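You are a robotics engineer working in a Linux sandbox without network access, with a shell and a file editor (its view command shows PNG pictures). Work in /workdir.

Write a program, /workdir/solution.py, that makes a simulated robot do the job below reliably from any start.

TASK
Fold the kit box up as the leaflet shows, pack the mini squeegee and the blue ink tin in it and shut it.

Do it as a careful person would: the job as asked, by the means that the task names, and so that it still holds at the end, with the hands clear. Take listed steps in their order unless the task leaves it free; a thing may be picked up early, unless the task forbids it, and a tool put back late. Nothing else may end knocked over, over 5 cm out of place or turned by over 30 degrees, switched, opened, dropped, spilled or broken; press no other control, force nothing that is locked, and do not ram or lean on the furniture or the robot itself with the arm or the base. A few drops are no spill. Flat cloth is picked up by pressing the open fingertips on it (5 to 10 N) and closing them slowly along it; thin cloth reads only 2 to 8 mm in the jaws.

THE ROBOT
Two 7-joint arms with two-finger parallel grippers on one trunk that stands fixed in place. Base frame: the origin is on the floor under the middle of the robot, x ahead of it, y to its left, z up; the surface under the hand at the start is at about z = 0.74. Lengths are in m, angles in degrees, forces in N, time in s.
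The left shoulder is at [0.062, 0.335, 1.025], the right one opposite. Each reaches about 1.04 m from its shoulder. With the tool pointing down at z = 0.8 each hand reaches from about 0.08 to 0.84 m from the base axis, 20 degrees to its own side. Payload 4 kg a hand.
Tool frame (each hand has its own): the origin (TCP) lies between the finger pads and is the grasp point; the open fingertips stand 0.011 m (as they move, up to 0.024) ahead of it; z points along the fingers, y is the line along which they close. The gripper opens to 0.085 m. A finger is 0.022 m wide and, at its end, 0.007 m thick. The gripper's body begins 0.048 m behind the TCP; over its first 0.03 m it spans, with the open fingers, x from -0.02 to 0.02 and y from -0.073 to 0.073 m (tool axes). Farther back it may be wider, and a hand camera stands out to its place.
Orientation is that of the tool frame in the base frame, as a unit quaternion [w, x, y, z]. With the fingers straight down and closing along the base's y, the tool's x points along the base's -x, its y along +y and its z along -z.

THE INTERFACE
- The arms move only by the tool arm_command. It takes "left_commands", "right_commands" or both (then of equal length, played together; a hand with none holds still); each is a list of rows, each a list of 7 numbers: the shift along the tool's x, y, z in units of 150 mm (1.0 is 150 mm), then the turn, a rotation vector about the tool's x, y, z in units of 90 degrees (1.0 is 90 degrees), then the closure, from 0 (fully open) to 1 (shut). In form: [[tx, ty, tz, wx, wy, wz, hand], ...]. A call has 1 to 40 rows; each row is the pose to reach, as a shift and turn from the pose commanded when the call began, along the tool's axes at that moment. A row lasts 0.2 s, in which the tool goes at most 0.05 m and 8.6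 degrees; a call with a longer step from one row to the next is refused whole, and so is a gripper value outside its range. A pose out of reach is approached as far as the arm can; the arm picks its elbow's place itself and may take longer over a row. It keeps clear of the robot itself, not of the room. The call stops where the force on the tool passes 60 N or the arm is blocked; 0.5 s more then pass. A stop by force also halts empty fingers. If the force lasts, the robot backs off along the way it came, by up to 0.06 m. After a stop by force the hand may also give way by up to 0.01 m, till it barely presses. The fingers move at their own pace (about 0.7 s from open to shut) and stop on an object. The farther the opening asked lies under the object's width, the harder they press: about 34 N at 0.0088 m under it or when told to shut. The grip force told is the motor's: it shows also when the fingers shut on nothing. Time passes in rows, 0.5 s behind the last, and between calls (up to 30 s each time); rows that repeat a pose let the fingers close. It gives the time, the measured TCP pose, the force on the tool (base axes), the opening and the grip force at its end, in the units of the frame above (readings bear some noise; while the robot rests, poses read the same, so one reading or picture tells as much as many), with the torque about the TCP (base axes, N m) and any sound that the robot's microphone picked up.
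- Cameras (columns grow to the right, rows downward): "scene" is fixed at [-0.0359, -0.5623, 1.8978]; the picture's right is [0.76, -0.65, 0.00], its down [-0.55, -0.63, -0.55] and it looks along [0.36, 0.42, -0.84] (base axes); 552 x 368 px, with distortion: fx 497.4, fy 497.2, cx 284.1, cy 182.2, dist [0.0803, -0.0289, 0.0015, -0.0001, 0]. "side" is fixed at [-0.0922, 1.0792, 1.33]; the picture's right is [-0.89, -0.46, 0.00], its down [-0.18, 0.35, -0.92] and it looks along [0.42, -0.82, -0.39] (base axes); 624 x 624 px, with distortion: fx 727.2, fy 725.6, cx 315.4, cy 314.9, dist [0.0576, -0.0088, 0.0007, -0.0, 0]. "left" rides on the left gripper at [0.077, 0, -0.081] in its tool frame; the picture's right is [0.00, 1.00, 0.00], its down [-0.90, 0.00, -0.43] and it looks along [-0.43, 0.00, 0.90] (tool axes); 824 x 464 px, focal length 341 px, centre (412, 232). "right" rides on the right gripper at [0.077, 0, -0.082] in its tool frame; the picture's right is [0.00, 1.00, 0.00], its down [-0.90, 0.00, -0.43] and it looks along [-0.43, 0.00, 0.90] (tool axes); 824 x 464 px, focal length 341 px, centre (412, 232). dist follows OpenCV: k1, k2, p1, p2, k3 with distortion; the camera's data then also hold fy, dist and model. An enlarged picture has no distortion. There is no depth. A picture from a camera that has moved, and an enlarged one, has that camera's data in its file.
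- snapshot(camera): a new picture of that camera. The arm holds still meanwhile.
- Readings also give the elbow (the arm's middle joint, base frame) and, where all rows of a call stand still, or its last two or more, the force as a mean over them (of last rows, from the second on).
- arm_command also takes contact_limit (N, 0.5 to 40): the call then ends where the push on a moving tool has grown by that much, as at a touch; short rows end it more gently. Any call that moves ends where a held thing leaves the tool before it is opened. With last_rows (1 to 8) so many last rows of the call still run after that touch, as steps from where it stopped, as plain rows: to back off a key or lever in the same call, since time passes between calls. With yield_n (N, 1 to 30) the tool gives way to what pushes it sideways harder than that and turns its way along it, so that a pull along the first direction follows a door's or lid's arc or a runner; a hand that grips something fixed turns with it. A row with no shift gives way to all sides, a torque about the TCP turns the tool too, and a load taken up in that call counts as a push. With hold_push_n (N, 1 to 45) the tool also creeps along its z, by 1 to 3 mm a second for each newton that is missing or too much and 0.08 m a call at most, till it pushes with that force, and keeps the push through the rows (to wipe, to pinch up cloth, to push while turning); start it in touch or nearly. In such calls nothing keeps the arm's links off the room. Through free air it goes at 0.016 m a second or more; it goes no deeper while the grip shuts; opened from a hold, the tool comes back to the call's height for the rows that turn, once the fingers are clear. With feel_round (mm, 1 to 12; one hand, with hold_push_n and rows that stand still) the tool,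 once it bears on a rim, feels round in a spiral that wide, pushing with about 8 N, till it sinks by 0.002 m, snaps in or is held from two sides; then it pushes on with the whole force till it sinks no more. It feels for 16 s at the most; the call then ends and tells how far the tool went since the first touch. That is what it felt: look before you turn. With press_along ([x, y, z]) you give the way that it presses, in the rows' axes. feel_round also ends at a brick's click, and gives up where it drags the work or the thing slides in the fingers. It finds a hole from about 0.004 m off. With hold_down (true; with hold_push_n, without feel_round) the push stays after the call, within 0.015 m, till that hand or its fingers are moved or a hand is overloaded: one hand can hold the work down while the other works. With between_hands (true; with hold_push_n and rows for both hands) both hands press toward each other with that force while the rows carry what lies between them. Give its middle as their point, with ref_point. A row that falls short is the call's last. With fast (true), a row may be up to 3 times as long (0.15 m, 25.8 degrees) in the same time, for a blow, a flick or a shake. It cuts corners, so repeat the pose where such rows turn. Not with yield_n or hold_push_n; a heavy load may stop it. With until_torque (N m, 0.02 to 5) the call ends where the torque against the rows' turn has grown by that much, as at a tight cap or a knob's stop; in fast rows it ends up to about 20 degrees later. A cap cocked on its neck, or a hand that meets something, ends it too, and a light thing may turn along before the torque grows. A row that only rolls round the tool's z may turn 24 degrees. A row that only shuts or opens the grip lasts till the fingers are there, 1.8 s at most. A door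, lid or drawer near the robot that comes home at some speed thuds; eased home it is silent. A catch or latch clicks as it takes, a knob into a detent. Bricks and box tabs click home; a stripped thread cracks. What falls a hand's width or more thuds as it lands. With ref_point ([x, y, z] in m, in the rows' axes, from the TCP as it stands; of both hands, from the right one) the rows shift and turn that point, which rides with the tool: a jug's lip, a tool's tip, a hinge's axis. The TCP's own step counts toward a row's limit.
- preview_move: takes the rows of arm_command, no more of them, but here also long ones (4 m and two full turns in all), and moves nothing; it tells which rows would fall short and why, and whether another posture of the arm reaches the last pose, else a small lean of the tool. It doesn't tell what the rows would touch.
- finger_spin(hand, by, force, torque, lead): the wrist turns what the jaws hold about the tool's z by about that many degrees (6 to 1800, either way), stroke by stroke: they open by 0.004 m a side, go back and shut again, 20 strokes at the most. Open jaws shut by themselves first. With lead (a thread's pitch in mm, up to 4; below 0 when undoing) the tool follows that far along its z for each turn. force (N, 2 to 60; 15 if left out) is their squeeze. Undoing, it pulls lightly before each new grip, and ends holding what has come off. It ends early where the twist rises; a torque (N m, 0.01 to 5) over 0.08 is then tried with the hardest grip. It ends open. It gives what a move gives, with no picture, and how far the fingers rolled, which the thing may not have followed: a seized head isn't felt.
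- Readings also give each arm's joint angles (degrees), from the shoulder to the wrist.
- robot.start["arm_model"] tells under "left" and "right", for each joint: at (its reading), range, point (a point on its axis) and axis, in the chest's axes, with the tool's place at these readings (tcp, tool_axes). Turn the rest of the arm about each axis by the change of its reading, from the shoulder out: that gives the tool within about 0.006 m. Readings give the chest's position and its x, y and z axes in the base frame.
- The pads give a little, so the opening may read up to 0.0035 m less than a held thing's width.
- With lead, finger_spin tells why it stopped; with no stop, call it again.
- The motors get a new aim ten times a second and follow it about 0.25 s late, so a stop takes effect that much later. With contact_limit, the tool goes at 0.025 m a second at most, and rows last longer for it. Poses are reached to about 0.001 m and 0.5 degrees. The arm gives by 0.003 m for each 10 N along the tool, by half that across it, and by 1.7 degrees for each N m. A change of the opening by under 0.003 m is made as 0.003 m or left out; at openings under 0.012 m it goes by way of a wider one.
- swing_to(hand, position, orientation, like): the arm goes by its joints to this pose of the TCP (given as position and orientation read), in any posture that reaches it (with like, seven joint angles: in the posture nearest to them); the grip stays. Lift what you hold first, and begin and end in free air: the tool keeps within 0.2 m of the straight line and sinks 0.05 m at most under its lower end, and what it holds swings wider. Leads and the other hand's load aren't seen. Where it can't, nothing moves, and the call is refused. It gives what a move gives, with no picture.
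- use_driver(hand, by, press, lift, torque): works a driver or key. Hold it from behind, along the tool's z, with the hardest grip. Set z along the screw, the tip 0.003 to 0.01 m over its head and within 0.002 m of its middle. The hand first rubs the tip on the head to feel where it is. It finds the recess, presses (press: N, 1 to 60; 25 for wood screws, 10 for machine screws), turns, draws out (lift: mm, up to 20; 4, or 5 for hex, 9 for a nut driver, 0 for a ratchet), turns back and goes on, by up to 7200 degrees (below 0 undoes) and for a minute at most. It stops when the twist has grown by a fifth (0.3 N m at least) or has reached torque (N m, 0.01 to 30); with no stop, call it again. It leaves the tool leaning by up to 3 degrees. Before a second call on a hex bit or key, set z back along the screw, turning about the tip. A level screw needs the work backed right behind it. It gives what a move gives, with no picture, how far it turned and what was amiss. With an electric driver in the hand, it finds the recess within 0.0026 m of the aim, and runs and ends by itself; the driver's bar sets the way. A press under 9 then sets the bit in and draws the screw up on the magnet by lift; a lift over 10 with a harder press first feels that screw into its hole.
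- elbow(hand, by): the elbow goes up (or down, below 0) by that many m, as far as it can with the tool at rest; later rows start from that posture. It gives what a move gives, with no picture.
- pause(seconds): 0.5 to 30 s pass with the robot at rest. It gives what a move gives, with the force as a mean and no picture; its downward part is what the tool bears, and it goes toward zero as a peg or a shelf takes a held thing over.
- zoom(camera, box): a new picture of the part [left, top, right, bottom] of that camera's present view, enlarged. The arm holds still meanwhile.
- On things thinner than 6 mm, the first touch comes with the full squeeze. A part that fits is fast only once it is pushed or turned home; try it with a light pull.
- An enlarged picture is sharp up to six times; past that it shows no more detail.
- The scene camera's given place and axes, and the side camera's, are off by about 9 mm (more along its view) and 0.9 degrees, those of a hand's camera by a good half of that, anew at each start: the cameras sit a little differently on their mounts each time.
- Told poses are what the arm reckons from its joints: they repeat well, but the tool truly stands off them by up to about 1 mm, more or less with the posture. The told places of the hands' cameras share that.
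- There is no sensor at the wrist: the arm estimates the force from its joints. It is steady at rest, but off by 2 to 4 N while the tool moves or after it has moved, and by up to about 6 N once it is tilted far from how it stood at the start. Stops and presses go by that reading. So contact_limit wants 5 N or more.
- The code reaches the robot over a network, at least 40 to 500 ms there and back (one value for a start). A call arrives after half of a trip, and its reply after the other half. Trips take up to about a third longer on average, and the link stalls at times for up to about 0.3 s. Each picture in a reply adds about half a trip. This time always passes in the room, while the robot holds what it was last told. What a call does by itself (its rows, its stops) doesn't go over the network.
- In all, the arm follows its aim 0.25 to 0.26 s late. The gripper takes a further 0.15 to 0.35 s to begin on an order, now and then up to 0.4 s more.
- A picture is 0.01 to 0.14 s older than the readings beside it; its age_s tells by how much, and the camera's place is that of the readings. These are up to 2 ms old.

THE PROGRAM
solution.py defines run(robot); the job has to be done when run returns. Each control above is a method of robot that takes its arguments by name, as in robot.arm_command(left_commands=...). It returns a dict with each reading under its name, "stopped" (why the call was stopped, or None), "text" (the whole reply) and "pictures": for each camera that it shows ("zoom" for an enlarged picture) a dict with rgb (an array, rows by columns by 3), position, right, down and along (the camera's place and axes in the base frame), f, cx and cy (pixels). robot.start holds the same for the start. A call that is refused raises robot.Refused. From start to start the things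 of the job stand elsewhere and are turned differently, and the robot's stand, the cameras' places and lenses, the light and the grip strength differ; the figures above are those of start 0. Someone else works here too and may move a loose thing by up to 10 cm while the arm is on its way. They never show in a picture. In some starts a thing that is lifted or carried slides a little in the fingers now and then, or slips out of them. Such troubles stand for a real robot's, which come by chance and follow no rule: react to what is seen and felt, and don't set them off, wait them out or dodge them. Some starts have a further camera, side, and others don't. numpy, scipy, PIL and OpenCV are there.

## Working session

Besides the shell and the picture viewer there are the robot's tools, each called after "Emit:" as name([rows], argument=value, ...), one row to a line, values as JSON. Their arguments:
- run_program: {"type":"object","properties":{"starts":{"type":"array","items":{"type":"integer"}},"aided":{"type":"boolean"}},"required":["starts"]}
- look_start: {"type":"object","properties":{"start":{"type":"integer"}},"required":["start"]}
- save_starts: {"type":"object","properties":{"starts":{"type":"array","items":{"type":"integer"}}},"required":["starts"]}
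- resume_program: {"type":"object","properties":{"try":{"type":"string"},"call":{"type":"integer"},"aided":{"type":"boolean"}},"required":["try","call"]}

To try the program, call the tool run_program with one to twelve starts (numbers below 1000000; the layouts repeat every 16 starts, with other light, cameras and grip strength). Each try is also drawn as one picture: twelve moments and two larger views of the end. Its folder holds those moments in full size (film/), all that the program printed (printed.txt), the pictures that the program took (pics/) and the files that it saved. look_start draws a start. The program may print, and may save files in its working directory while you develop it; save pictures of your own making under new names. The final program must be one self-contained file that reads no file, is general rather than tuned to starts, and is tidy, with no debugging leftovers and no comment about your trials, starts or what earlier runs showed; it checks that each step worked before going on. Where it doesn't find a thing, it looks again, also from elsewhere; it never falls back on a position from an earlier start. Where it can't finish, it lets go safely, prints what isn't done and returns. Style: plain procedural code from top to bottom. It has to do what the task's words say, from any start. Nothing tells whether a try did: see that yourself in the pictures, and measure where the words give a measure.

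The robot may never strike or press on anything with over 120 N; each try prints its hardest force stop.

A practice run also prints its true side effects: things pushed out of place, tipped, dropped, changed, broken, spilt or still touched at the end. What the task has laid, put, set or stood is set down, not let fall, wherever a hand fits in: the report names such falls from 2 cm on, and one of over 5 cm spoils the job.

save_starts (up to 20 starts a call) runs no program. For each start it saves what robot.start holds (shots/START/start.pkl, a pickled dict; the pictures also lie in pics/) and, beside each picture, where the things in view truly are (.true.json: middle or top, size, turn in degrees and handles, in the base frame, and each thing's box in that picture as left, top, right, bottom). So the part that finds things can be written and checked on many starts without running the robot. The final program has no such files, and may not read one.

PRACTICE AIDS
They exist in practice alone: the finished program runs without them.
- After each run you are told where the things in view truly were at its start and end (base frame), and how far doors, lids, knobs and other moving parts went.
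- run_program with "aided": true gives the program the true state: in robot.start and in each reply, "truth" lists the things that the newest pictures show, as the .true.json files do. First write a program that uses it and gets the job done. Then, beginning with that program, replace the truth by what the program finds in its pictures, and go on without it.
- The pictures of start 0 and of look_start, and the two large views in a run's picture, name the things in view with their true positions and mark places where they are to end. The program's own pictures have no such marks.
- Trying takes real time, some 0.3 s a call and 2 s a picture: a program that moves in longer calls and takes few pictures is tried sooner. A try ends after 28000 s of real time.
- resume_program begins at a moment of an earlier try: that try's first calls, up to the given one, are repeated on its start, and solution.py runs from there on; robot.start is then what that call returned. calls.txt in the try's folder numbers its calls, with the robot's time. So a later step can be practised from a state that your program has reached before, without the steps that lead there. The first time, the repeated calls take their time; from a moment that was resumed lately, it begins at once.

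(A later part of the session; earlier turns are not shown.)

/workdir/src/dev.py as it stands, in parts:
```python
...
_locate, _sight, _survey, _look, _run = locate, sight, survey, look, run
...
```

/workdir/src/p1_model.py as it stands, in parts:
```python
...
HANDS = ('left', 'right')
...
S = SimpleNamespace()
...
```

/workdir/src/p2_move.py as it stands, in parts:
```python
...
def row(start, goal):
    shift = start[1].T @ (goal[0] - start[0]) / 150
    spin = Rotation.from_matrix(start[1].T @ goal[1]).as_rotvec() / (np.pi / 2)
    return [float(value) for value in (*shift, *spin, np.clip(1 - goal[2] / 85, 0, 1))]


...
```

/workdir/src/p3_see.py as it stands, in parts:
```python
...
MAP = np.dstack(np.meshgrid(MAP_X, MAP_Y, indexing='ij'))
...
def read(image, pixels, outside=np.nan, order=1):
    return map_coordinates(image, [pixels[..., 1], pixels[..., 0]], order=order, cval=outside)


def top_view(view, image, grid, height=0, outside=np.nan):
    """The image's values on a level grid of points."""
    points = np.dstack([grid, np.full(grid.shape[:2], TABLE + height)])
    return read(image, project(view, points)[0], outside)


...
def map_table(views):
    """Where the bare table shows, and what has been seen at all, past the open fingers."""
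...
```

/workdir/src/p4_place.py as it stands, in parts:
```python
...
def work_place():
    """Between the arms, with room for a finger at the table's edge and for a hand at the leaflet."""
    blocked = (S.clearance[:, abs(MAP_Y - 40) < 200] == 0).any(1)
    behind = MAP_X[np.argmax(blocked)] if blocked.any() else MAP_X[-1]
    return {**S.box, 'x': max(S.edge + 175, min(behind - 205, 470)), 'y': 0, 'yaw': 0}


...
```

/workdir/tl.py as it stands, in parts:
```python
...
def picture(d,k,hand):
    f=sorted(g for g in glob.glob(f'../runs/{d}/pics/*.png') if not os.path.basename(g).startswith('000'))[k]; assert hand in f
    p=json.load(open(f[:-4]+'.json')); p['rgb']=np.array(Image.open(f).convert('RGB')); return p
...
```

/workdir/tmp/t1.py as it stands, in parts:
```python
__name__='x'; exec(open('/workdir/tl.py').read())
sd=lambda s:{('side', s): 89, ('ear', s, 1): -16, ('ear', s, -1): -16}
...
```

Emit:
run_program(starts=[1,6,3,10,14,7], aided=true)

```text
start 1: the program ran to its end; ended at 1138 s after 463 calls; force stops 0; side effects: none; picture: runs/040_start1/film.png
truly, at the start (base frame, m): kit box middle [0.473, 0.141, 0.741], turned -177.0 degrees; mini squeegee middle [0.422, -0.268, 0.748], turned -22.0 degrees; kit box inside top [0.473, 0.14, 0.743], turned -177.0 degrees; blue ink tin middle [0.354, -0.185, 0.748], turned 89.0 degrees; kit box front wall middle [0.468, 0.242, 0.741], turned to -0.0 degrees (shut 90.0, open 0.0); kit box wall top middle [0.467, 0.274, 0.741], turned to -0.0 degrees (shut 90.0, open 0.0); kit box left front ear middle [0.584, 0.244, 0.741], turned to -0.0 degrees (shut 90.0, open 0.0); kit box inner wall middle [0.465, 0.306, 0.741], turned to -0.0 degrees (shut 90.0, open 0.0); kit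 box left side middle [0.588, 0.147, 0.741], turned to -0.0 degrees (shut 90.0, open 0.0); kit box right front ear middle [0.353, 0.234, 0.741], turned to -0.0 degrees (shut 90.0, open 0.0); kit box lid flap middle [0.486, -0.145, 0.741], turned to -0.0 degrees (shut 90.0, open 0.0); kit box right side middle [0.357, 0.136, 0.741], turned to -0.0 degrees (shut 90.0, open 0.0); box leaflet middle [0.727, 0.074, 0.873], turned -89.0 degrees; kit box back wall middle [0.477, 0.041, 0.741], turned to -0.0 degrees (shut 90.0, open 0.0); kit box right lid wing middle [0.378, -0.063, 0.741], turned to 0.0 degrees (shut 90.0, open 0.0); kit box left back ear middle [0.593, 0.049, 0.741], turned to 0.0 degrees (shut 90.0, open 0.0)
truly, at the end (base frame, m): kit box middle [0.445, 0.003, 0.741], turned 178.0 degrees; mini squeegee middle [0.447, -0.028, 0.751], turned -2.0 degrees; kit box inside top [0.445, 0.001, 0.743], turned 178.0 degrees; blue ink tin middle [0.45, 0.031, 0.751], turned 170.0 degrees; lid middle [0.78, -0.5, 0.821], turned -85.0 degrees; empty teal ink tub middle [0.78, -0.5, 0.781], turned -85.0 degrees; kit box wall top middle [0.447, 0.071, 0.799], turned to 93.6 degrees (shut 90.0, open 0.0); kit box front wall middle [0.447, 0.075, 0.771], turned to 89.5 degrees (shut 90.0, open 0.0); kit box left front ear middle [0.504, 0.07, 0.771], turned to 89.6 degrees (shut 90.0, open 0.0); kit box back wall middle [0.443, -0.07, 0.771], turned to 87.9 degrees (shut 90.0, open 0.0); kit box left back ear middle [0.5, -0.067, 0.771], turned to 89.5 degrees (shut 90.0, open 0.0); kit box inner wall middle [0.447, 0.068, 0.77], turned to 85.9 degrees (shut 90.0, open 0.0); kit box lid flap middle [0.447, 0.063, 0.772], turned to 86.2 degrees (shut 90.0, open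 0.0); kit box right front ear middle [0.39, 0.073, 0.771], turned to 89.6 degrees (shut 90.0, open 0.0); kit box right back ear middle [0.386, -0.064, 0.771], turned to 89.5 degrees (shut 90.0, open 0.0)
truly, parts that move: kit box front wall turns from 90 (shut) to 0 (open) degrees: -0 at the start, -0.1 to 90.4 on the way, 89.5 at the end; kit box wall top turns from 90 (shut) to 0 (open) degrees: -0 at the start, -0.5 to 97.3 on the way, 93.6 at the end; kit box left front ear turns from 90 (shut) to 0 (open) degrees: -0 at the start, -68.1 to 147.7 on the way, 89.6 at the end; kit box inner wall turns from 90 (shut) to 0 (open) degrees: -0 at the start, -4.6 to 108.4 on the way, 85.9 at the end; kit box left side turns from 90 (shut) to 0 (open) degrees: -0 at the start, -0 to 157.8 on the way, 89.8 at the end; kit box right front ear turns from 90 (shut) to 0 (open) degrees: -0 at the start, -68.7 to 146.5 on the way, 89.6 at the end; kit box lid flap turns from 90 (shut) to 0 (open) degrees: -0 at the start, -0 to 117.8 on the way, 86.2 at the end; kit box right side turns from 90 (shut) to 0 (open) degrees: -0 at the start, -0 to 158 on the way, 89.8 at the end
Stopped: the lid does not stay shut. Not done: shutting the lid.

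start 6: the program ran to its end; ended at 743 s after 343 calls; force stops 0; side effects: none; picture: runs/040_start6/film.png
truly, at the start (base frame, m): kit box middle [0.435, 0.26, 0.741], turned 140.0 degrees; mini squeegee middle [0.245, -0.172, 0.748], turned -110.0 degrees; kit box inside top [0.434, 0.259, 0.743], turned 140.0 degrees; blue ink tin middle [0.381, -0.071, 0.748], turned 98.0 degrees; kit box inner wall middle [0.541, 0.387, 0.741], turned to -0.0 degrees (shut 90.0, open 0.0); kit box right front ear middle [0.409, 0.409, 0.741], turned to -0.0 degrees (shut 90.0, open 0.0); kit box wall top middle [0.521, 0.362, 0.741], turned to -0.0 degrees (shut 90.0, open 0.0); kit box front wall middle [0.5, 0.338, 0.741], turned to -0.0 degrees (shut 90.0, open 0.0); kit box right side middle [0.346, 0.335, 0.741], turned to -0.0 degrees (shut 90.0, open 0.0); kit box left lid wing middle [0.386, 0.041, 0.741], turned to 0.0 degrees (shut 90.0, open 0.0); kit box left front ear middle [0.586, 0.261, 0.741], turned to -0.0 degrees (shut 90.0, open 0.0); kit box left back ear middle [0.46, 0.111, 0.741], turned to 0.0 degrees (shut 90.0, open 0.0); kit box left side middle [0.523, 0.186, 0.741], turned to -0.0 degrees (shut 90.0, open 0.0); kit box right back ear middle [0.284, 0.26, 0.741], turned to 0.0 degrees (shut 90.0, open 0.0); box leaflet middle [0.744, 0.209, 0.873], turned -90.0 degrees; kit box back wall middle [0.37, 0.183, 0.741], turned to -0.0 degrees (shut 90.0, open 0.0)
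truly, at the end (base frame, m): kit box middle [0.484, 0.002, 0.741], turned 179.0 degrees; mini squeegee middle [0.492, -0.305, 0.748], turned 176.0 degrees; kit box inside top [0.484, 0.0, 0.743], turned 179.0 degrees; blue ink tin middle [0.38, -0.373, 0.748], turned 46.0 degrees; kit box lid flap middle [0.478, -0.278, 0.759], turned to 44.7 degrees (shut 90.0, open 0.0); kit box left lid wing middle [0.558, -0.199, 0.763], turned to 100.2 degrees (shut 90.0, open 0.0); kit box right lid wing middle [0.401, -0.196, 0.763], turned to 98.1 degrees (shut 90.0, open 0.0); kit box lid middle [0.48, -0.194, 0.742], turned to -0.1 degrees (shut 90.0, open 0.0); lid middle [0.78, -0.4, 0.821], turned -85.0 degrees; empty teal ink tub middle [0.78, -0.4, 0.781], turned -85.0 degrees; box leaflet middle [0.744, 0.209, 0.873], turned -90.0 degrees; kit box wall top middle [0.485, 0.071, 0.799], turned to 91.0 degrees (shut 90.0, open 0.0); kit box back wall middle [0.482, -0.099, 0.742], turned to 0.1 degrees (shut 90.0, open 0.0); kit box front wall middle [0.486, 0.074, 0.771], turned to 89.5 degrees (shut 90.0, open 0.0); kit box right front ear middle [0.428, 0.072, 0.77], turned to 89.6 degrees (shut 90.0, open 0.0); kit box inner wall middle [0.485, 0.067, 0.771], turned to 88.3 degrees (shut 90.0, open 0.0)
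truly, parts that move: kit box inner wall turns from 90 (shut) to 0 (open) degrees: -0 at the start, -5.7 to 102.4 on the way, 88.3 at the end; kit box right front ear turns from 90 (shut) to 0 (open) degrees: -0 at the start, -68.3 to 147.1 on the way, 89.6 at the end; kit box wall top turns from 90 (shut) to 0 (open) degrees: -0 at the start, -0.6 to 98.2 on the way, 91 at the end; kit box front wall turns from 90 (shut) to 0 (open) degrees: -0 at the start, -0.2 to 90.4 on the way, 89.5 at the end; kit box right side turns from 90 (shut) to 0 (open) degrees: -0 at the start, -0 to 157.9 on the way, 90 at the end; kit box left lid wing turns from 90 (shut) to 0 (open) degrees: 0 at the start, 0 to 167.6 on the way, 100.2 at the end; kit box left front ear turns from 90 (shut) to 0 (open) degrees: -0 at the start, -72.6 to 146.7 on the way, 89.6 at the end; kit box left back ear turns from 90 (shut) to 0 (open) degrees: 0 at the start, -72.6 to 148.5 on the way, 87.2 at the end
Stopped: the mini squeegee does not stay in the jaws. Not done: packing the squeegee and the tin; shutting the lid.

start 3: the program ran to its end; ended at 788 s after 312 calls; force stops 0; side effects: none; picture: runs/040_start3/film.png
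truly, at the start (base frame, m): kit box middle [0.439, 0.116, 0.741], turned -24.0 degrees; mini squeegee middle [0.322, -0.205, 0.748], turned 167.0 degrees; kit box inside top [0.44, 0.117, 0.743], turned -24.0 degrees; blue ink tin middle [0.471, -0.19, 0.748], turned 46.0 degrees; kit box back wall middle [0.48, 0.208, 0.741], turned to -0.0 degrees (shut 90.0, open 0.0); kit box right back ear middle [0.584, 0.159, 0.741], turned to 0.0 degrees (shut 90.0, open 0.0); kit box lid middle [0.518, 0.296, 0.741], turned to 0.0 degrees (shut 90.0, open 0.0); kit box right side middle [0.545, 0.069, 0.741], turned to -0.0 degrees (shut 90.0, open 0.0); kit box right lid wing middle [0.614, 0.257, 0.741], turned to 0.0 degrees (shut 90.0, open 0.0); box leaflet middle [0.745, 0.218, 0.873], turned -99.0 degrees; kit box left back ear middle [0.373, 0.252, 0.741], turned to 0.0 degrees (shut 90.0, open 0.0); kit box left lid wing middle [0.424, 0.34, 0.741], turned to 0.0 degrees (shut 90.0, open 0.0); kit box left side middle [0.333, 0.162, 0.741], turned to -0.0 degrees (shut 90.0, open 0.0); kit box lid flap middle [0.554, 0.379, 0.741], turned to -0.0 degrees (shut 90.0, open 0.0); kit box front wall middle [0.399, 0.023, 0.741], turned to -0.0 degrees (shut 90.0, open 0.0); kit box right front ear middle [0.506, -0.02, 0.741], turned to -0.0 degrees (shut 90.0, open 0.0)
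truly, at the end (base frame, m): kit box middle [0.433, 0.012, 0.741], turned -2.0 degrees; mini squeegee middle [0.435, 0.042, 0.751], turned 178.0 degrees; kit box inside top [0.433, 0.013, 0.743], turned -2.0 degrees; blue ink tin middle [0.433, -0.008, 0.751], turned 114.0 degrees; box leaflet middle [0.745, 0.218, 0.873], turned -99.0 degrees; lid middle [0.83, -0.4, 0.821], turned -85.0 degrees; empty teal ink tub middle [0.83, -0.4, 0.781], turned -85.0 degrees; kit box back wall middle [0.435, 0.084, 0.771], turned to 87.9 degrees (shut 90.0, open 0.0); kit box right back ear middle [0.493, 0.078, 0.771], turned to 89.5 degrees (shut 90.0, open 0.0); kit box left back ear middle [0.378, 0.082, 0.771], turned to 89.5 degrees (shut 90.0, open 0.0); kit box wall top middle [0.43, -0.057, 0.8], turned to 84.8 degrees (shut 90.0, open 0.0); kit box right front ear middle [0.487, -0.059, 0.771], turned to 89.6 degrees (shut 90.0, open 0.0); kit box front wall middle [0.43, -0.06, 0.771], turned to 89.6 degrees (shut 90.0, open 0.0); kit box inner wall middle [0.43, -0.053, 0.771], turned to 94.9 degrees (shut 90.0, open 0.0); kit box lid flap middle [0.431, -0.049, 0.773], turned to 86.4 degrees (shut 90.0, open 0.0); kit box left front ear middle [0.373, -0.055, 0.771], turned to 89.6 degrees (shut 90.0, open 0.0)
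truly, parts that move: kit box back wall turns from 90 (shut) to 0 (open) degrees: -0 at the start, -1.2 to 90.4 on the way, 87.9 at the end; kit box right back ear turns from 90 (shut) to 0 (open) degrees: 0 at the start, -69.2 to 146.2 on the way, 89.5 at the end; kit box lid turns from 90 (shut) to 0 (open) degrees: 0 at the start, -0.5 to 93.2 on the way, 93 at the end; kit box right side turns from 90 (shut) to 0 (open) degrees: -0 at the start, -0 to 158.2 on the way, 89.7 at the end; kit box right lid wing turns from 90 (shut) to 0 (open) degrees: 0 at the start, 0 to 166.3 on the way, 98.5 at the end; kit box left back ear turns from 90 (shut) to 0 (open) degrees: 0 at the start, -68 to 147 on the way, 89.5 at the end; kit box left lid wing turns from 90 (shut) to 0 (open) degrees: 0 at the start, 0 to 164.6 on the way, 97.3 at the end; kit box left side turns from 90 (shut) to 0 (open) degrees: -0 at the start, -0 to 157.8 on the way, 89.7 at the end
The box is folded, packed and shut.

start 10: the program ran to its end; ended at 672 s after 312 calls; force stops 0; side effects: none; picture: runs/040_start10/film.png
truly, at the start (base frame, m): kit box middle [0.485, 0.151, 0.741], turned 5.0 degrees; mini squeegee middle [0.617, -0.245, 0.748], turned 107.0 degrees; kit box inside top [0.485, 0.152, 0.743], turned 5.0 degrees; blue ink tin middle [0.493, -0.103, 0.748], turned -163.0 degrees; kit box back wall middle [0.477, 0.251, 0.741], turned to -0.0 degrees (shut 90.0, open 0.0); kit box right side middle [0.601, 0.161, 0.741], turned to -0.0 degrees (shut 90.0, open 0.0); kit box right back ear middle [0.592, 0.258, 0.741], turned to 0.0 degrees (shut 90.0, open 0.0); kit box front wall middle [0.494, 0.05, 0.741], turned to -0.0 degrees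 (shut 90.0, open 0.0); kit box left side middle [0.37, 0.141, 0.741], turned to -0.0 degrees (shut 90.0, open 0.0); kit box left back ear middle [0.362, 0.238, 0.741], turned to 0.0 degrees (shut 90.0, open 0.0); kit box lid middle [0.468, 0.346, 0.741], turned to 0.0 degrees (shut 90.0, open 0.0); kit box inner wall middle [0.5, -0.014, 0.741], turned to -0.0 degrees (shut 90.0, open 0.0); kit box right front ear middle [0.609, 0.063, 0.741], turned to -0.0 degrees (shut 90.0, open 0.0); kit box right lid wing middle [0.571, 0.358, 0.741], turned to 0.0 degrees (shut 90.0, open 0.0); kit box wall top middle [0.497, 0.018, 0.741], turned to -0.0 degrees (shut 90.0, open 0.0); kit box left front ear middle [0.379, 0.043, 0.741], turned to -0.0 degrees (shut 90.0, open 0.0)
truly, at the end (base frame, m): kit box middle [0.606, -0.046, 0.742], turned -8.0 degrees; mini squeegee middle [0.635, -0.259, 0.748], turned -173.0 degrees; kit box inside top [0.606, -0.045, 0.743], turned -8.0 degrees; blue ink tin middle [0.494, -0.255, 0.748], turned 177.0 degrees; kit box lid flap middle [0.644, 0.238, 0.742], turned to 1.3 degrees (shut 90.0, open 0.0); kit box wall top middle [0.591, -0.157, 0.787], turned to 32.9 degrees (shut 90.0, open 0.0); kit box left lid wing middle [0.53, 0.165, 0.742], turned to 0.8 degrees (shut 90.0, open 0.0); kit box inner wall middle [0.594, -0.136, 0.809], turned to 59.2 degrees (shut 90.0, open 0.0); kit box front wall middle [0.594, -0.137, 0.763], turned to 46.8 degrees (shut 90.0, open 0.0); kit box left front ear middle [0.541, -0.107, 0.77], turned to 87.9 degrees (shut 90.0, open 0.0); kit box lid middle [0.632, 0.148, 0.742], turned to -0.1 degrees (shut 90.0, open 0.0); kit box right front ear middle [0.653, -0.123, 0.77], turned to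 87.6 degrees (shut 90.0, open 0.0); box leaflet middle [0.843, 0.292, 0.873], turned -79.0 degrees; kit box left side middle [0.521, -0.035, 0.771], turned to 90.9 degrees (shut 90.0, open 0.0)
truly, parts that move: kit box back wall turns from 90 (shut) to 0 (open) degrees: -0 at the start, -1 to 3.4 on the way, 0 at the end; kit box right side turns from 90 (shut) to 0 (open) degrees: -0 at the start, -0 to 155.1 on the way, 90.7 at the end; kit box right back ear turns from 90 (shut) to 0 (open) degrees: 0 at the start, -59.1 to 145.7 on the way, 85 at the end; kit box front wall turns from 90 (shut) to 0 (open) degrees: -0 at the start, -0.2 to 90.5 on the way, 46.8 at the end; kit box left side turns from 90 (shut) to 0 (open) degrees: -0 at the start, -0 to 154.8 on the way, 90.9 at the end; kit box left back ear turns from 90 (shut) to 0 (open) degrees: 0 at the start, -58.3 to 146.2 on the way, 70.2 at the end; kit box lid turns from 90 (shut) to 0 (open) degrees: 0 at the start, -0.6 to 4.2 on the way, -0.1 at the end; kit box inner wall turns from 90 (shut) to 0 (open) degrees: -0 at the start, -2.6 to 102.3 on the way, 59.2 at the end
Stopped: the tabs of the inner wall do not click into their slots. Not done: locking the front wall; raising the wings; raising the flap; packing the squeegee and the tin; shutting the lid.

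start 14: the program ran to its end; ended at 693 s after 320 calls; force stops 0; side effects: none; picture: runs/040_start14/film.png
truly, at the start (base frame, m): kit box middle [0.389, 0.216, 0.741], turned 8.0 degrees; mini squeegee middle [0.394, -0.076, 0.748], turned -23.0 degrees; kit box inside top [0.389, 0.217, 0.743], turned 8.0 degrees; blue ink tin middle [0.508, -0.169, 0.748], turned -140.0 degrees; kit box right side middle [0.504, 0.232, 0.741], turned to -0.0 degrees (shut 90.0, open 0.0); kit box right back ear middle [0.49, 0.328, 0.741], turned to 0.0 degrees (shut 90.0, open 0.0); kit box right front ear middle [0.517, 0.135, 0.741], turned to -0.0 degrees (shut 90.0, open 0.0); kit box back wall middle [0.375, 0.315, 0.741], turned to -0.0 degrees (shut 90.0, open 0.0); kit box front wall middle [0.403, 0.116, 0.741], turned to -0.0 degrees (shut 90.0, open 0.0); box leaflet middle [0.73, 0.311, 0.873], turned -87.0 degrees; kit box wall top middle [0.408, 0.084, 0.741], turned to -0.0 degrees (shut 90.0, open 0.0); kit box inner wall middle [0.412, 0.052, 0.741], turned to -0.0 degrees (shut 90.0, open 0.0); kit box right lid wing middle [0.464, 0.428, 0.741], turned to 0.0 degrees (shut 90.0, open 0.0); kit box left side middle [0.275, 0.199, 0.741], turned to -0.0 degrees (shut 90.0, open 0.0); kit box lid middle [0.362, 0.41, 0.741], turned to -0.0 degrees (shut 90.0, open 0.0); kit box left back ear middle [0.261, 0.296, 0.741], turned to 0.0 degrees (shut 90.0, open 0.0)
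truly, at the end (base frame, m): kit box middle [0.524, -0.059, 0.742], turned -9.0 degrees; mini squeegee middle [0.412, -0.285, 0.748], turned 9.0 degrees; kit box inside top [0.524, -0.058, 0.743], turned -9.0 degrees; blue ink tin middle [0.581, -0.188, 0.748], turned -139.0 degrees; kit box lid flap middle [0.568, 0.224, 0.742], turned to 1.2 degrees (shut 90.0, open 0.0); kit box wall top middle [0.507, -0.169, 0.788], turned to 24.7 degrees (shut 90.0, open 0.0); kit box inner wall middle [0.51, -0.15, 0.811], turned to 63.1 degrees (shut 90.0, open 0.0); box leaflet middle [0.76, 0.313, 0.873], turned -80.0 degrees; kit box front wall middle [0.51, -0.149, 0.763], turned to 48.4 degrees (shut 90.0, open 0.0); kit box left lid wing middle [0.452, 0.154, 0.742], turned to 1.0 degrees (shut 90.0, open 0.0); kit box right front ear middle [0.569, -0.136, 0.77], turned to 88.5 degrees (shut 90.0, open 0.0); kit box left front ear middle [0.457, -0.119, 0.77], turned to 87.8 degrees (shut 90.0, open 0.0); lid middle [0.83, -0.4, 0.821], turned -85.0 degrees; kit box lid middle [0.554, 0.135, 0.742], turned to -0.0 degrees (shut 90.0, open 0.0); empty teal ink tub middle [0.83, -0.4, 0.781], turned -85.0 degrees; kit box right lid wing middle [0.657, 0.122, 0.742], turned to 0.7 degrees (shut 90.0, open 0.0)
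truly, parts that move: kit box right side turns from 90 (shut) to 0 (open) degrees: -0 at the start, -0 to 157.8 on the way, 91.8 at the end; kit box right back ear turns from 90 (shut) to 0 (open) degrees: 0 at the start, -68 to 146.7 on the way, 86.1 at the end; kit box right front ear turns from 90 (shut) to 0 (open) degrees: -0 at the start, -68.1 to 146.8 on the way, 88.5 at the end; kit box back wall turns from 90 (shut) to 0 (open) degrees: -0 at the start, -1.7 to 3.2 on the way, 0 at the end; kit box front wall turns from 90 (shut) to 0 (open) degrees: -0 at the start, -0.1 to 90.5 on the way, 48.4 at the end; kit box wall top turns from 90 (shut) to 0 (open) degrees: -0 at the start, -0.2 to 97.3 on the way, 24.7 at the end; kit box inner wall turns from 90 (shut) to 0 (open) degrees: -0 at the start, -2.8 to 109.1 on the way, 63.1 at the end; kit box right lid wing turns from 90 (shut) to 0 (open) degrees: 0 at the start, 0 to 0.7 on the way, 0.7 at the end
Stopped: the tabs of the inner wall do not click into their slots. Not done: locking the front wall; raising the wings; raising the flap; packing the squeegee and the tin; shutting the lid.

start 7: the program ran to its end; ended at 78 s after 46 calls; force stops 0; side effects: kit tin on the floor; picture: runs/040_start7/film.png
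truly, at the start (base frame, m): kit box middle [0.442, 0.199, 0.741], turned -20.0 degrees; mini squeegee middle [0.554, -0.023, 0.748], turned 13.0 degrees; kit box inside top [0.442, 0.2, 0.743], turned -20.0 degrees; blue ink tin middle [0.343, -0.042, 0.748], turned -138.0 degrees; kit box inner wall middle [0.385, 0.044, 0.741], turned to -0.0 degrees (shut 90.0, open 0.0); kit box right front ear middle [0.517, 0.067, 0.741], turned to -0.0 degrees (shut 90.0, open 0.0); kit box wall top middle [0.396, 0.074, 0.741], turned to -0.0 degrees (shut 90.0, open 0.0); kit box lid middle [0.51, 0.383, 0.741], turned to -0.0 degrees (shut 90.0, open 0.0); kit box left lid wing middle [0.414, 0.422, 0.741], turned to 0.0 degrees (shut 90.0, open 0.0); kit box lid flap middle [0.541, 0.468, 0.741], turned to -0.0 degrees (shut 90.0, open 0.0); kit box front wall middle [0.407, 0.104, 0.741], turned to -0.0 degrees (shut 90.0, open 0.0); kit box back wall middle [0.477, 0.293, 0.741], turned to -0.0 degrees (shut 90.0, open 0.0); kit box left back ear middle [0.367, 0.33, 0.741], turned to 0.0 degrees (shut 90.0, open 0.0); kit box right lid wing middle [0.608, 0.35, 0.741], turned to 0.0 degrees (shut 90.0, open 0.0); kit box right back ear middle [0.584, 0.25, 0.741], turned to 0.0 degrees (shut 90.0, open 0.0); kit box right side middle [0.55, 0.159, 0.741], turned to -0.0 degrees (shut 90.0, open 0.0)
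truly, at the end (base frame, m): kit box middle [0.442, 0.199, 0.741], turned -20.0 degrees; mini squeegee middle [0.554, -0.023, 0.748], turned 13.0 degrees; kit box inside top [0.442, 0.2, 0.743], turned -20.0 degrees; blue ink tin middle [0.92, -0.074, 0.008], turned 75.0 degrees; kit box lid middle [0.51, 0.383, 0.741], turned to -0.0 degrees (shut 90.0, open 0.0); kit box left lid wing middle [0.414, 0.422, 0.741], turned to 0.0 degrees (shut 90.0, open 0.0); kit box lid flap middle [0.541, 0.468, 0.741], turned to -0.0 degrees (shut 90.0, open 0.0); kit box back wall middle [0.477, 0.293, 0.741], turned to -0.0 degrees (shut 90.0, open 0.0); kit box right lid wing middle [0.608, 0.35, 0.741], turned to 0.0 degrees (shut 90.0, open 0.0); kit box left back ear middle [0.367, 0.33, 0.741], turned to 0.0 degrees (shut 90.0, open 0.0); kit box right back ear middle [0.584, 0.25, 0.741], turned to 0.0 degrees (shut 90.0, open 0.0); kit box left side middle [0.333, 0.239, 0.741], turned to -0.0 degrees (shut 90.0, open 0.0); kit box right side middle [0.55, 0.159, 0.741], turned to -0.0 degrees (shut 90.0, open 0.0); kit box front wall middle [0.407, 0.104, 0.741], turned to -0.0 degrees (shut 90.0, open 0.0); kit box left front ear middle [0.3, 0.147, 0.741], turned to -0.0 degrees (shut 90.0, open 0.0); lid middle [0.88, -0.4, 0.821], turned -85.0 degrees
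truly, parts that move: kit box inner wall turns from 90 (shut) to 0 (open) degrees: -0 at the start, -0 to -0 on the way, -0 at the end; kit box right front ear turns from 90 (shut) to 0 (open) degrees: -0 at the start, -0 to -0 on the way, -0 at the end; kit box wall top turns from 90 (shut) to 0 (open) degrees: -0 at the start, -0 to -0 on the way, -0 at the end; kit box lid turns from 90 (shut) to 0 (open) degrees: -0 at the start, -0 to -0 on the way, -0 at the end; kit box left lid wing turns from 90 (shut) to 0 (open) degrees: 0 at the start, 0 to 0 on the way, 0 at the end; kit box lid flap turns from 90 (shut) to 0 (open) degrees: -0 at the start, -0 to -0 on the way, -0 at the end; kit box front wall turns from 90 (shut) to 0 (open) degrees: -0 at the start, -0 to -0 on the way, -0 at the end; kit box back wall turns from 90 (shut) to 0 (open) degrees: -0 at the start, -0 to -0 on the way, -0 at the end
Stopped: the blue ink tin is not to be seen. Not done: finding the things and making room; raising the sides; folding the ears in; locking the front wall; raising the wings; raising the flap; packing the squeegee and the tin; shutting the lid.
```

```bash
cd /workdir; cut -c1-220 runs/040_start7/log.txt; cut -c1-170 runs/040_start7/moves.txt; sed -n '/^def pick_up/,/^def make_room/p' src/p4_place.py
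```

```text
  0 t=0 STEP 0 prepare
 13 t=26 sight gee survey [554.5 -22.8  12.5] err [ 0.5  0.2 -0.5] z=8 tilt=0
 13 t=26 sight tin survey [342. -41.   0.] err [-1.  1. -0.] z=8 tilt=0
 13 t=26 survey (441.6 198.4 -20.1) err -0.4 -0.2 0.1
 13 t=26 edge 272.0 work 470 mirror 1 {'left': array([ 1.6, -3.5,  7. ,  0.8, -0.3, -0.2]), 'right': array([-1.6, -0.5,  5.5,  0.2, -0.1, -0. ])}
 16 t=32 sight tin pick_up [340.5 -44.    0. ] err [-2.5 -2.  -0. ] z=8 tilt=0
 22 t=42 sight tin put_down None 
 25 t=45 >> put_down:764 make_room:642 ['heard: thud']
 27 t=48 sight tin put_down None 
 31 t=55 sight tin search_item None 
 33 t=56 sight tin search_item None 
 35 t=59 sight tin search_item None 
 37 t=62 sight tin search_item None 
 39 t=64 sight tin search_item None 
 41 t=67 sight tin search_item None 
 43 t=70 sight tin search_item None 
 46 t=78 END clicks 0
1 3.5 travel:303 survey:573 survey:1238 left [ 490.1  379.8 1049.4]  85.2 [ 23  20  42  86 -14  79 -70] 
1 3.5 travel:303 survey:573 survey:1238 right [ 466.3 -185.6 1036.1]  85.2 [13 18 -8 87  2 75 55] 
2 6.8 travel:303 survey:573 survey:1238 left [ 490.1  379.7 1049.5]  85.2 [ 23  20  43  86 -14  79 -70] 
2 6.8 travel:303 survey:573 survey:1238 right [ 482.  -295.9 1044.7]  85.2 [ 15  16  14  88  -4  76 -35] 
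3 9.0 travel:303 survey:573 survey:1238 left [ 490.1  379.6 1049.5]  85.2 [ 23  20  43  86 -14  79 -70] 
3 9.0 travel:303 survey:573 survey:1238 right [ 489.8 -350.6 1048.8]  85.2 [ 15  18  25  86  -8  78 -80] 
6 11.9 travel:303 look_from:555 survey:574 survey:1 right [ 479.9  -70.2 1049.3]  85.2 [  43   26   19   73   -8   82 -115] 
8 22.1 travel:303 survey:583 survey:1238 left [-72.2 255.5 198.9] [-1.2  0.1  1.6] 85.2 [ -1  22  24 101 -10  59  29] 
8 22.1 travel:303 survey:583 survey:1238 right [  72.1 -138.9  199.2] [ 0.6 -1.3  2. ] 85.2 [ 41  37  -3  74   2  69 -44] 
11 26.0 travel:303 survey:583 survey:1238 left [-65.5 236.1 149.5] [-1.7  1.6  1.5] 85.2 [ 14  29  42 107 -24  53 -51] 
11 26.0 travel:303 survey:583 survey:1238 right [  65.9 -121.1  149.9] [ 1.3 -1.  -0.3] 85.2 [  54   42   18   76  -13   64 -124] 
14 30.7 travel:303 pick_up:727 make_room:635 right [   6.8 -226.8  154.2] [ 0.  -1.3  0.4] 78.0 [ 39  28  -8 101   5  52 -37] 
15 32.5 travel:303 pick_up:727 make_room:635 right [ -11.  -258.8  113. ] [ 0.1 -0.5  1.4] 78.0 [ 34  29 -16 110  11  42 -12] 
17 34.6 travel:303 pick_up:736 make_room:635 right [ -11.5 -262.7   45.5] [ 1.1 -0.3  1.1] 78.0 [ 37  36 -12 114  14  31 -14] 
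18 36.4 touch:249 pick_up:737 make_room:635 right [ -11.5 -262.6   23.1] [0.3 0.6 1. ] 78.0 [ 38  39 -11 115  16  27 -15] 
19 38.3 pick_up:738 make_room:635 right [ -11.5 -262.6   23.4] [0.3 0.7 1. ] 51.6 [ 38  39 -11 115  16  27 -15] 
20 39.3 pick_up:740 make_room:635 right [ -10.4 -262.1   53.4] [-1.2  0.5  0.3] 51.6 [ 36  35 -13 114  14  32 -14] 
21 41.5 put_down:753 make_room:642 right [ -91.4 -300.5   53.8] [0.5 0.2 0.2] 51.6 [ 45  31 -14 126  17  25 -17] 
23 42.6 put_down:758 make_room:642 right [ -91.3 -300.4   39.5] [1.  0.1 1. ] 51.6 [ 46  33 -12 126  18  22 -18] 
24 44.7 touch:249 put_down:760 make_room:642 right [ -91.5 -300.1   23.3] [ 0.6 -1.5  2.5] 51.6 [ 47  35 -11 127  19  19 -19] stopped in row 8 (right hand): the force on 
25 45.9 put_down:764 make_room:642 right [ -91.5 -300.1   23.3] [ 0.7 -1.1  1.8] 64.0 [ 47  35 -11 127  19  19 -19] 
26 47.5 put_down:765 make_room:642 right [ -91.3 -299.9  135.3] [-0.7 -0.8  0.7] 64.0 [ 39  20 -20 120  10  41 -11] 
28 49.4 travel:303 stand_by:317 search_item:680 put_ left [-45.4 235.8 229.8] [-2.   0.1 -0.7] 85.2 [ 17  25  45  96 -19  67 -57] 
29 52.8 travel:303 look_from:555 search_item:682 put right [  44.7 -279.   246.3] [ 1.3 -1.1  1.6] 84.8 [ 39  18   2  97  -1  66 -81] 
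30 54.8 travel:303 look_from:555 search_item:682 put right [ 107.6 -268.8  289.4] [ 0.7 -0.3 -0.6] 84.8 [  40   21   13   84   -5   76 -117] 
32 56.5 travel:303 look_from:555 search_item:682 put right [ 173.6 -360.8  289.3] [ 0.6 -1.   0.8] 84.8 [  28   19   16   87   -5   75 -102] 
34 58.9 travel:303 look_from:555 search_item:682 put right [ 243.1 -547.6  289.4] [-0.5  0.   0.2] 84.8 [  6  18  22  90  -7  74 -74] 
36 62.2 travel:303 look_from:555 search_item:682 put right [ 103.8 -172.   289.2] [-0.2 -1.2  0.3] 84.8 [  44   32   12   66   -6   82 -124] 
38 64.1 travel:303 look_from:555 search_item:682 put right [  63.8 -294.1  289.6] [0.4 0.7 0.1] 84.8 [  44   15   12   92   -3   73 -120] 
40 66.7 travel:303 look_from:555 search_item:682 put right [ 302.5 -419.3  289.5] [ 0.8 -1.1  1.4] 84.8 [ 14  31  18  69 -10  82 -86] 
42 70.4 travel:303 look_from:555 search_item:682 put right [ 23.4 -42.2 289. ] [0.4 0.1 1.1] 84.8 [  56   46   14   40  -10   95 -136] 
44 72.2 travel:303 stand_by:317 clear_hands:1142 left [-45.7 235.7 229.4] [-1.8 -0.3 -0.8] 85.2 [ 17  25  45  96 -19  67 -57] 
45 76.3 travel:303 stand_by:317 clear_hands:1142 right [ 225.3 -508.   237.7] [-1.1 -0.5  1.2] 84.8 [ 13  19  23  98  -8  65 -78] 
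46 77.5 travel:303 stand_by:317 clear_hands:1142 right [ 256.1 -579.8  229. ] [0.9 1.2 0.7] 84.8 [  3  22  24  96 -10  65 -66] 
def pick_up(name, lift):
    """Grip an item across its width with the right hand and raise it."""
    hand, width = 'right', ITEMS[name][1]
    for _ in range(8):
        item = S.items[name]
        if np.linalg.norm(S.aim['left'][0][:2] - item[:2]) < 380:
            stand_by('left')
        wide = width + (14 if in_box(item) else 26)
        position, axes = grasp(name, 0)
        travel({hand: (position + 90 * UP, axes, wide)})
        seen = sight(name, [look(hand)], item, 170)
        if seen is None:
            search_item(name)
            continue
        S.items[name] = seen
        if np.linalg.norm(seen[:2] - item[:2]) > 15 or name == SQUEEGEE and abs(sin(seen[2] - item[2])) > 0.2:
            continue
        position, axes = grasp(name, 3 * (at_cell(distance_from(footprint(S.box)), seen) < 1))
        travel({hand: (position + 22 * UP, axes, wide)}, 90)
        if not touch(hand, (position, axes, wide), 8, 4):
            move({hand: [shifted(hand, 0, width - 10)]})
            S.load = name if abs(opening(hand) - width) < 7 else None
            if S.load and not move({hand: [shifted(hand, lift)]}, 20) and abs(opening(hand) - width) < 7:
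                return
            S.load = None
        move({hand: [shifted(hand, 0, wide)]})
        move({hand: [shifted(hand, 90)]})
    raise GiveUp(f'the {name} does not stay in the jaws')


def put_down(name, spot, azimuth, floor, height):
    """Carry the held item to a spot, set it down, and see where it lies. False if it slipped out."""
    hand, width = 'right', ITEMS[name][1]
    position, axes, _ = upright(*spot, floor + 4, azimuth, width)
    above = (height - floor) * UP
    lost = move({hand: way_over(hand, (position + above, axes, width - 10), height)}, 25, 6) or opening(hand) < width - 7
    if not lost:
        held = sight(name, [look(hand)], spot, 100, height)
        if held is not None and np.linalg.norm(held[:2] - spot) < 35:
            position[:2] += spot - held[:2]
        lost = move({hand: [(position + above, axes, width - 10), (position + 16 * UP, axes, width - 10)]}, 15)
    if not lost:
        touch(hand, (position - 6 * UP, axes, width - 10), 6, 3)
        lost = opening(hand) < width - 7
    S.load = None
    S.items[name] = np.r_[tool(hand)[0][:2], azimuth]
    move({hand: [shifted(hand, 0, width + 12)]})
    move({hand: [shifted(hand, TABLE + 135 - S.aim[hand][0][2])]}, 25)
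    seen = sight(name, [look(hand)], S.items[name], 170, floor)
    if seen is None:
        search_item(name)
    else:
        S.items[name] = seen
    return not lost
```

```bash
cd /workdir && sed -n '1,/^def pick_up/p' src/p4_place.py; sed -n '/^def put_down/,$p' src/p4_place.py | sed -n '25,$p'
```

```text
# ---------------------------------------------------------------- finding things and making room

def look_from(hand, x, y, height):
    """A view from above, the camera on the hand's outer side."""
    travel({hand: upright(x, y, height, 90 if hand == 'left' else -90)})
    return look(hand)


def find_blank(views):
    for view in views:
        learn_card(view)
    if len(S.card) < 2:
        return False
    starts = [search_box(views, dict(x=460, y=150, yaw=0, mirror=mirror), 264, np.arange(-90, 90, 6))
              for mirror in (1, -1)]
    fits = [fit_box(views, start, True) for start in starts]
    S.box, mounts = max(fits, key=lambda fit: np.subtract(*agreement(views, *fit)))
    return convincing(views, S.box, mounts)


def survey():
    """Find the blank, the items, the table's edge and what stands behind; calibrate both cameras."""
    travel({'left': upright(490, 380, 300, 90), 'right': upright(490, -350, 300, -90)})
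    views = [look('left'), look('right'), look_from('right', 480, -70, 300)]
    if not find_blank(views):
        views += [look_from('left', 500, 560, 320), look_from('right', 460, 100, 320)]
        if not find_blank(views):
            raise GiveUp('the flat box is not to be seen')

    y = to_base([0, 58, 0])[1]
    close = []
    for spread, height, azimuth in ((210, 190, 0), (190, 140, 90)):
        travel({'left': upright(460, y + spread, height, azimuth),
                'right': upright(460, y - spread, height, -azimuth)}, 190)
        close += [look(hand) for hand in HANDS]
    S.box, S.mounts = fit_box(views + close, S.box, True)
    if not convincing(views + close, S.box):
        raise GiveUp('the flat box has not the shape that the leaflet shows')

    bare, seen = map_table(views + close)
    middle = abs(MAP_Y - 100) < 400
    S.edge = MAP_X[np.argmax(bare[:, middle].sum(1) > 0.25 * middle.sum())]
    for name in ITEMS:
        S.items[name] = sight(name, views + close, (480, -50), 480)
    for name in ITEMS:
        if S.items[name] is None:
            search_item(name)
    free = bare | (distance_from(footprint(S.box)) < 10)
    for name, item in S.items.items():
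        free |= np.linalg.norm(MAP - item[:2], axis=2) < ITEMS[name][0] / 2 + 20
    S.room = distance_from(cv2.morphologyEx(np.uint8(~free), cv2.MORPH_OPEN, np.ones((9, 9))) > 0)
    behind = seen & ~free & (MAP[..., 0] > S.edge + 300)
    S.clearance = distance_from(cv2.morphologyEx(np.uint8(behind), cv2.MORPH_OPEN, np.ones((9, 9))) > 0)


def work_place():
    """Between the arms, with room for a finger at the table's edge and for a hand at the leaflet."""
    blocked = (S.clearance[:, abs(MAP_Y - 40) < 200] == 0).any(1)
    behind = MAP_X[np.argmax(blocked)] if blocked.any() else MAP_X[-1]
    return {**S.box, 'x': max(S.edge + 175, min(behind - 205, 470)), 'y': 0, 'yaw': 0}


def slide_way(goal):
    """Places of the blank as it turns about its middle on its way to the goal."""
    def middle(box):
        return (box_axes(box) @ [0, 58, 0])[:2] + [box['x'], box['y']]
    a, b = [np.r_[middle(box), box['yaw']] for box in (S.box, goal)]
    way = []
    for x, y, yaw in np.linspace(a, b, int(np.linalg.norm((b - a) * [1, 1, 4]) / 30) + 2):
        x, y = np.array([x, y]) - middle({**goal, 'x': 0, 'y': 0, 'yaw': yaw})
        way.append({**goal, 'x': x, 'y': y, 'yaw': yaw})
    return way


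def make_room(boxes):
    """Set aside each item that lies where the blank or the fingers at its edges will be."""
    gap = distance_from(np.any([footprint(box) for box in boxes], 0))
    for name in (TIN, SQUEEGEE):
        radius = np.hypot(*ITEMS[name][:2]) / 2 if name == SQUEEGEE else ITEMS[name][0] / 2
        for attempt in range(5):
            if at_cell(gap, S.items[name]) > radius + 18:
                break
            if attempt == 4:
                raise GiveUp(f'the {name} stays in the way')
            pick_up(name, 30)
            reach = np.linalg.norm(MAP - shoulder('right'), axis=2)
            apart = np.linalg.norm(MAP - S.items[TIN if name == SQUEEGEE else SQUEEGEE][:2], axis=2)
            margin = np.min([gap - radius - 35, S.room - radius - 35, S.clearance - 110,
                             apart - 120, reach - 310, 590 - reach], 0)
            cost = np.linalg.norm(MAP - S.items[name][:2], axis=2) + 50 * np.maximum(0, -margin)
            spot = MAP[np.unravel_index(cost.argmin(), cost.shape)]
            put_down(name, spot, bearing('right', spot), 0, 30)


def slide_blank(goal):
    """Draw the flat blank to the work place under two fingertips that keep an even push."""
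    for attempt in range(6):
        off = np.array([S.box['x'] - goal['x'], S.box['y'] - goal['y'], 3 * S.box['yaw']])
        if np.linalg.norm(off) < 10 + 3 * attempt:
            return
        slip = to_box(np.array([goal['x'], goal['y'], TABLE]))[1] / 4
        grips = {S.front: np.array([0, -165 - min(slip, 0), 3]), S.rear: np.array([0, 285 - max(slip, 0), 3])}
        axes = {hand: reaching(hand, to_base(point)) @ aim(90 * np.sign(point[1])) for hand, point in grips.items()}
        travel({hand: pose(point + 110 * UP, axes[hand], 85) for hand, point in grips.items()})
        locate(S.rear)
        travel({hand: pose(point + 12 * UP, axes[hand]) for hand, point in grips.items()}, 100)
        offsets = {}
        for hand, point in grips.items():
            touch(hand, pose(point - 10 * UP, axes[hand]))
            offsets[hand] = S.aim[hand][0] - to_base(point) - 5 * UP
        for box in [S.box] * 2 + slide_way(goal):
            move({hand: [(offsets[hand] + box_axes(box) @ point + [box['x'], box['y'], TABLE], axes[hand], 0)]
                  for hand, point in grips.items()}, 8)
            for hand in grips:
                offsets[hand][2] -= np.clip((23 - force(hand)[2]) / 3.5, -4, 4)
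        move({hand: [(tool(hand)[0] + 20 * UP, axes[hand], 0)] for hand in grips})
        S.box = goal
        travel({S.front: over_front(), S.rear: over_back()})
        locate(S.rear)
    raise GiveUp('the blank does not slide to the work place')


# ---------------------------------------------------------------- handling the items

def search_item(name):
    """Look for an item from above where it was last, then all over the table."""
    places = [(480, -200), (480, -400), (480, 0), (400, -100), (580, -300), (450, 150)]
    if S.items[name] is not None:
        places.insert(0, np.clip(S.items[name][:2] - [0, 40], [450, -450], [550, 150]))
    stand_by('left')
    for x, y in places:
        found = sight(name, [look_from('right', x, y, 280)], (x, y + 100), 400)
        if found is not None:
            S.items[name] = found
            return
    raise GiveUp(f'the {name} is not to be seen')


def in_box(item):
    u, v, _ = to_box(np.r_[item[:2], TABLE])
    return bool(S.box.get('inner')) and abs(u) < 86 and abs(v) < 72


def grasp_azimuth(name):
    """The wrist's turn that keeps the jaws off the other item and the camera off the leaflet."""
    item, neighbour = S.items[name], S.items[TIN if name == SQUEEGEE else SQUEEGEE]

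    def cost(azimuth):
        twist = abs((azimuth - bearing('right', item) + 180) % 360 - 180)
        camera = item[:2] + 90 * np.array([cos(azimuth), sin(azimuth)])
        jaws = item[:2] + np.outer([-45, 45], [-sin(azimuth), cos(azimuth)])
        return (twist / 10 + max(0, twist - 130) + 2 * max(0, 55 - at_cell(S.clearance, camera))
                + 2 * max(0, 75 - np.linalg.norm(jaws - neighbour[:2], axis=1).min()))

    if name == TIN and in_box(item):
        return S.box['yaw'] + 90
    return min([item[2], item[2] + 180] if name == SQUEEGEE else range(0, 360, 15), key=cost)


def grasp(name, floor):
    """TCP position and tool axes that put the fingertips low on both sides of an item."""
    item, width = S.items[name], ITEMS[name][1]
    axes = reaching('right', item) @ upright(0, 0, 0, grasp_azimuth(name))[1]
    tip = np.r_[item[:2], TABLE + floor + 4 + 0.4 * width * abs(axes[2, 1])]
    return tip - tip_length(width) * axes[:, 2], axes


def pick_up(name, lift):
```

View /workdir/runs/040_start7/map.png

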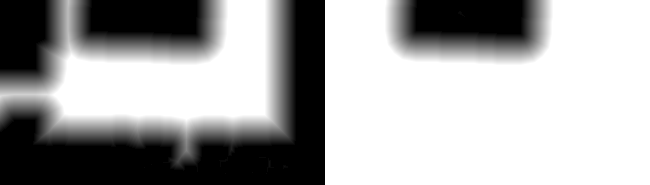

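```bash
cd /workdir && cat tl.py; ls runs/040_start7/pics | head -20
```

```text
"""offline locate test: tl.py RUN [calls]"""
import glob,sys,pickle,json,time,os
from PIL import Image
os.chdir('/workdir/tmp')
exec(''.join(open(f).read() for f in sorted(glob.glob('../src/p[0-9]_*.py')))+open('../src/dev.py').read()+'FIRST,LAST=0,9')
def log(*a): print(*a)
def picture(d,k,hand):
    f=sorted(g for g in glob.glob(f'../runs/{d}/pics/*.png') if not os.path.basename(g).startswith('000'))[k]; assert hand in f
    p=json.load(open(f[:-4]+'.json')); p['rgb']=np.array(Image.open(f).convert('RGB')); return p
class R:
    def snapshot(s,camera): return dict(pictures={camera:s.p})
S.robot=R()
def move(*a,**k): print('   (not convinced)')
def shifted(*a): pass
def setup(d,call):
    L=pickle.load(open(f'../runs/{d}/looks.pkl','rb')); k=[x[0] for x in L].index(call); x=L[k]
    S.box,S.mounts,S.card=pickle.loads(x[2]); _T.clear(); _T.update(x[3]); _SEEN.clear(); S.robot.p=picture(d,k,x[1]); return x
def test(d,call,exp=None):
    x=setup(d,call); exp=exp or (x[4] if len(x)>4 else None); t=time.time()
    try: v=_locate(x[1],exp)
    except GiveUp as e: print(call,e); return
    for n in PANELS:
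        if n not in (exp or {}): _SEEN[n]=(S.box.get(n,0),_T.get(_true_name(n),{}).get('now') or 0)
    compare('%s %d %.1fs %d/%d'%(d,call,time.time()-t,*agreement([v],S.box))); return v
def draw(v,f='a.png'):
    im=S.robot.p['rgb'].copy()
    for face in panel_faces(S.box)[1::3]: cv2.polylines(im,[np.round(np.clip(project(v,face)[0],-1e4,1e4)).astype(np.int32)],True,(255,0,0),1)
    k=kinds(v); Image.fromarray(np.hstack([im,np.dstack([np.uint8(127+127*k)]*3)])).save(f)
if __name__=='__main__' and len(sys.argv)>1:
    d=sys.argv[1]
    for x in pickle.load(open(f'../runs/{d}/looks.pkl','rb')):
        if (len(sys.argv)==2 and x[4]) or str(x[0]) in sys.argv[2:]: v=test(d,x[0])
    if len(sys.argv)>2: draw(v or look(x[1]))
000_left.json
000_left.png
000_right.json
000_right.png
000_scene.json
000_scene.png
000_side.json
000_side.png
005_left.json
005_left.png
006_right.json
006_right.png
009_right.json
009_right.png
012_left.json
012_left.png
013_right.json
013_right.png
015_left.json
015_left.png
```

```bash
cd /workdir && ls -d runs/0[2-4]* | tr '\n' ' '; cat > ts.py <<'E'
"""offline survey replay: ts.py RUN..."""
import sys
args=sys.argv[1:]; sys.argv=sys.argv[:1]
exec(open('/workdir/tl.py').read())
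def travel(*a,**k): pass
class R2:
    def snapshot(s,camera):
        p=picture(s.d,s.k,camera); s.k+=1; s.ps.append(p); return dict(pictures={camera:p})
look=_look; sight=_sight
def replay(d):
    vars(S).clear(); S.robot=R2(); S.robot.d=d; S.robot.k=0; S.robot.ps=[]
    S.mounts={h:np.zeros(6) for h in HANDS}; S.card={}; S.items={}
    _survey(); ps=S.robot.ps; S.robot.k=0; S.robot.ps=[]
    vs=[look(h) for h in [('left' if 'left' in f else 'right') for f in sorted(g for g in glob.glob(f'../runs/{d}/pics/*.png') if not os.path.basename(g).startswith('000'))[:len(ps)]]]
    return vs,ps
if args:
    rows=[]
    for d in args:
        vs,ps=replay(d); row=[]
        for v,p in list(zip(vs,ps))[:3]:
            row.append(np.dstack([top_view(v,p['rgb'][...,c].astype(float),MAP,0,0) for c in range(3)]))
        im=np.max(row,0); bare,seen=map_table(vs)
        rows.append(np.hstack([im[::-1,::-1]*1.5,np.dstack([255.*bare,255.*bare,255.*seen])[::-1,::-1],np.dstack([np.clip(2*S.room,0,255)]*3)[::-1,::-1]])); print(d,S.edge,work_place()['x'])
    Image.fromarray(np.uint8(np.clip(np.vstack(rows),0,255))).save('a.png')
E
python3 ts.py 040_start7 040_start1 040_start3 040_start6 040_start10 040_start14 037_start4 037_start15
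```

```text
runs/020_start12 runs/021_start12 runs/022_start12 runs/023_start12 runs/024_start12 runs/025_start12 runs/026_start12 runs/027_start12 runs/028_start0 runs/028_start11 runs/028_start17 runs/028_start4 runs/028_start6 runs/029_start3 runs/029_start4 runs/029_start6 runs/030_start9 runs/031_start4 runs/031_start6 runs/032_start4 runs/032_start6 runs/033_start4 runs/034_start4 runs/035_start4 runs/035_start6 runs/036_start4 runs/036_start6 runs/037_start1 runs/037_start15 runs/037_start4 runs/038_start4 runs/039_start4 runs/040_start1 runs/040_start10 runs/040_start14 runs/040_start3 runs/040_start6 runs/040_start7 040_start7 272.0 470
040_start1 176.0 427.0
040_start3 220.0 419.0
040_start6 176.0 447.0
040_start10 324.0 499.0
040_start14 220.0 435.0
037_start4 224.0 470
037_start15 324.0 499.0
```

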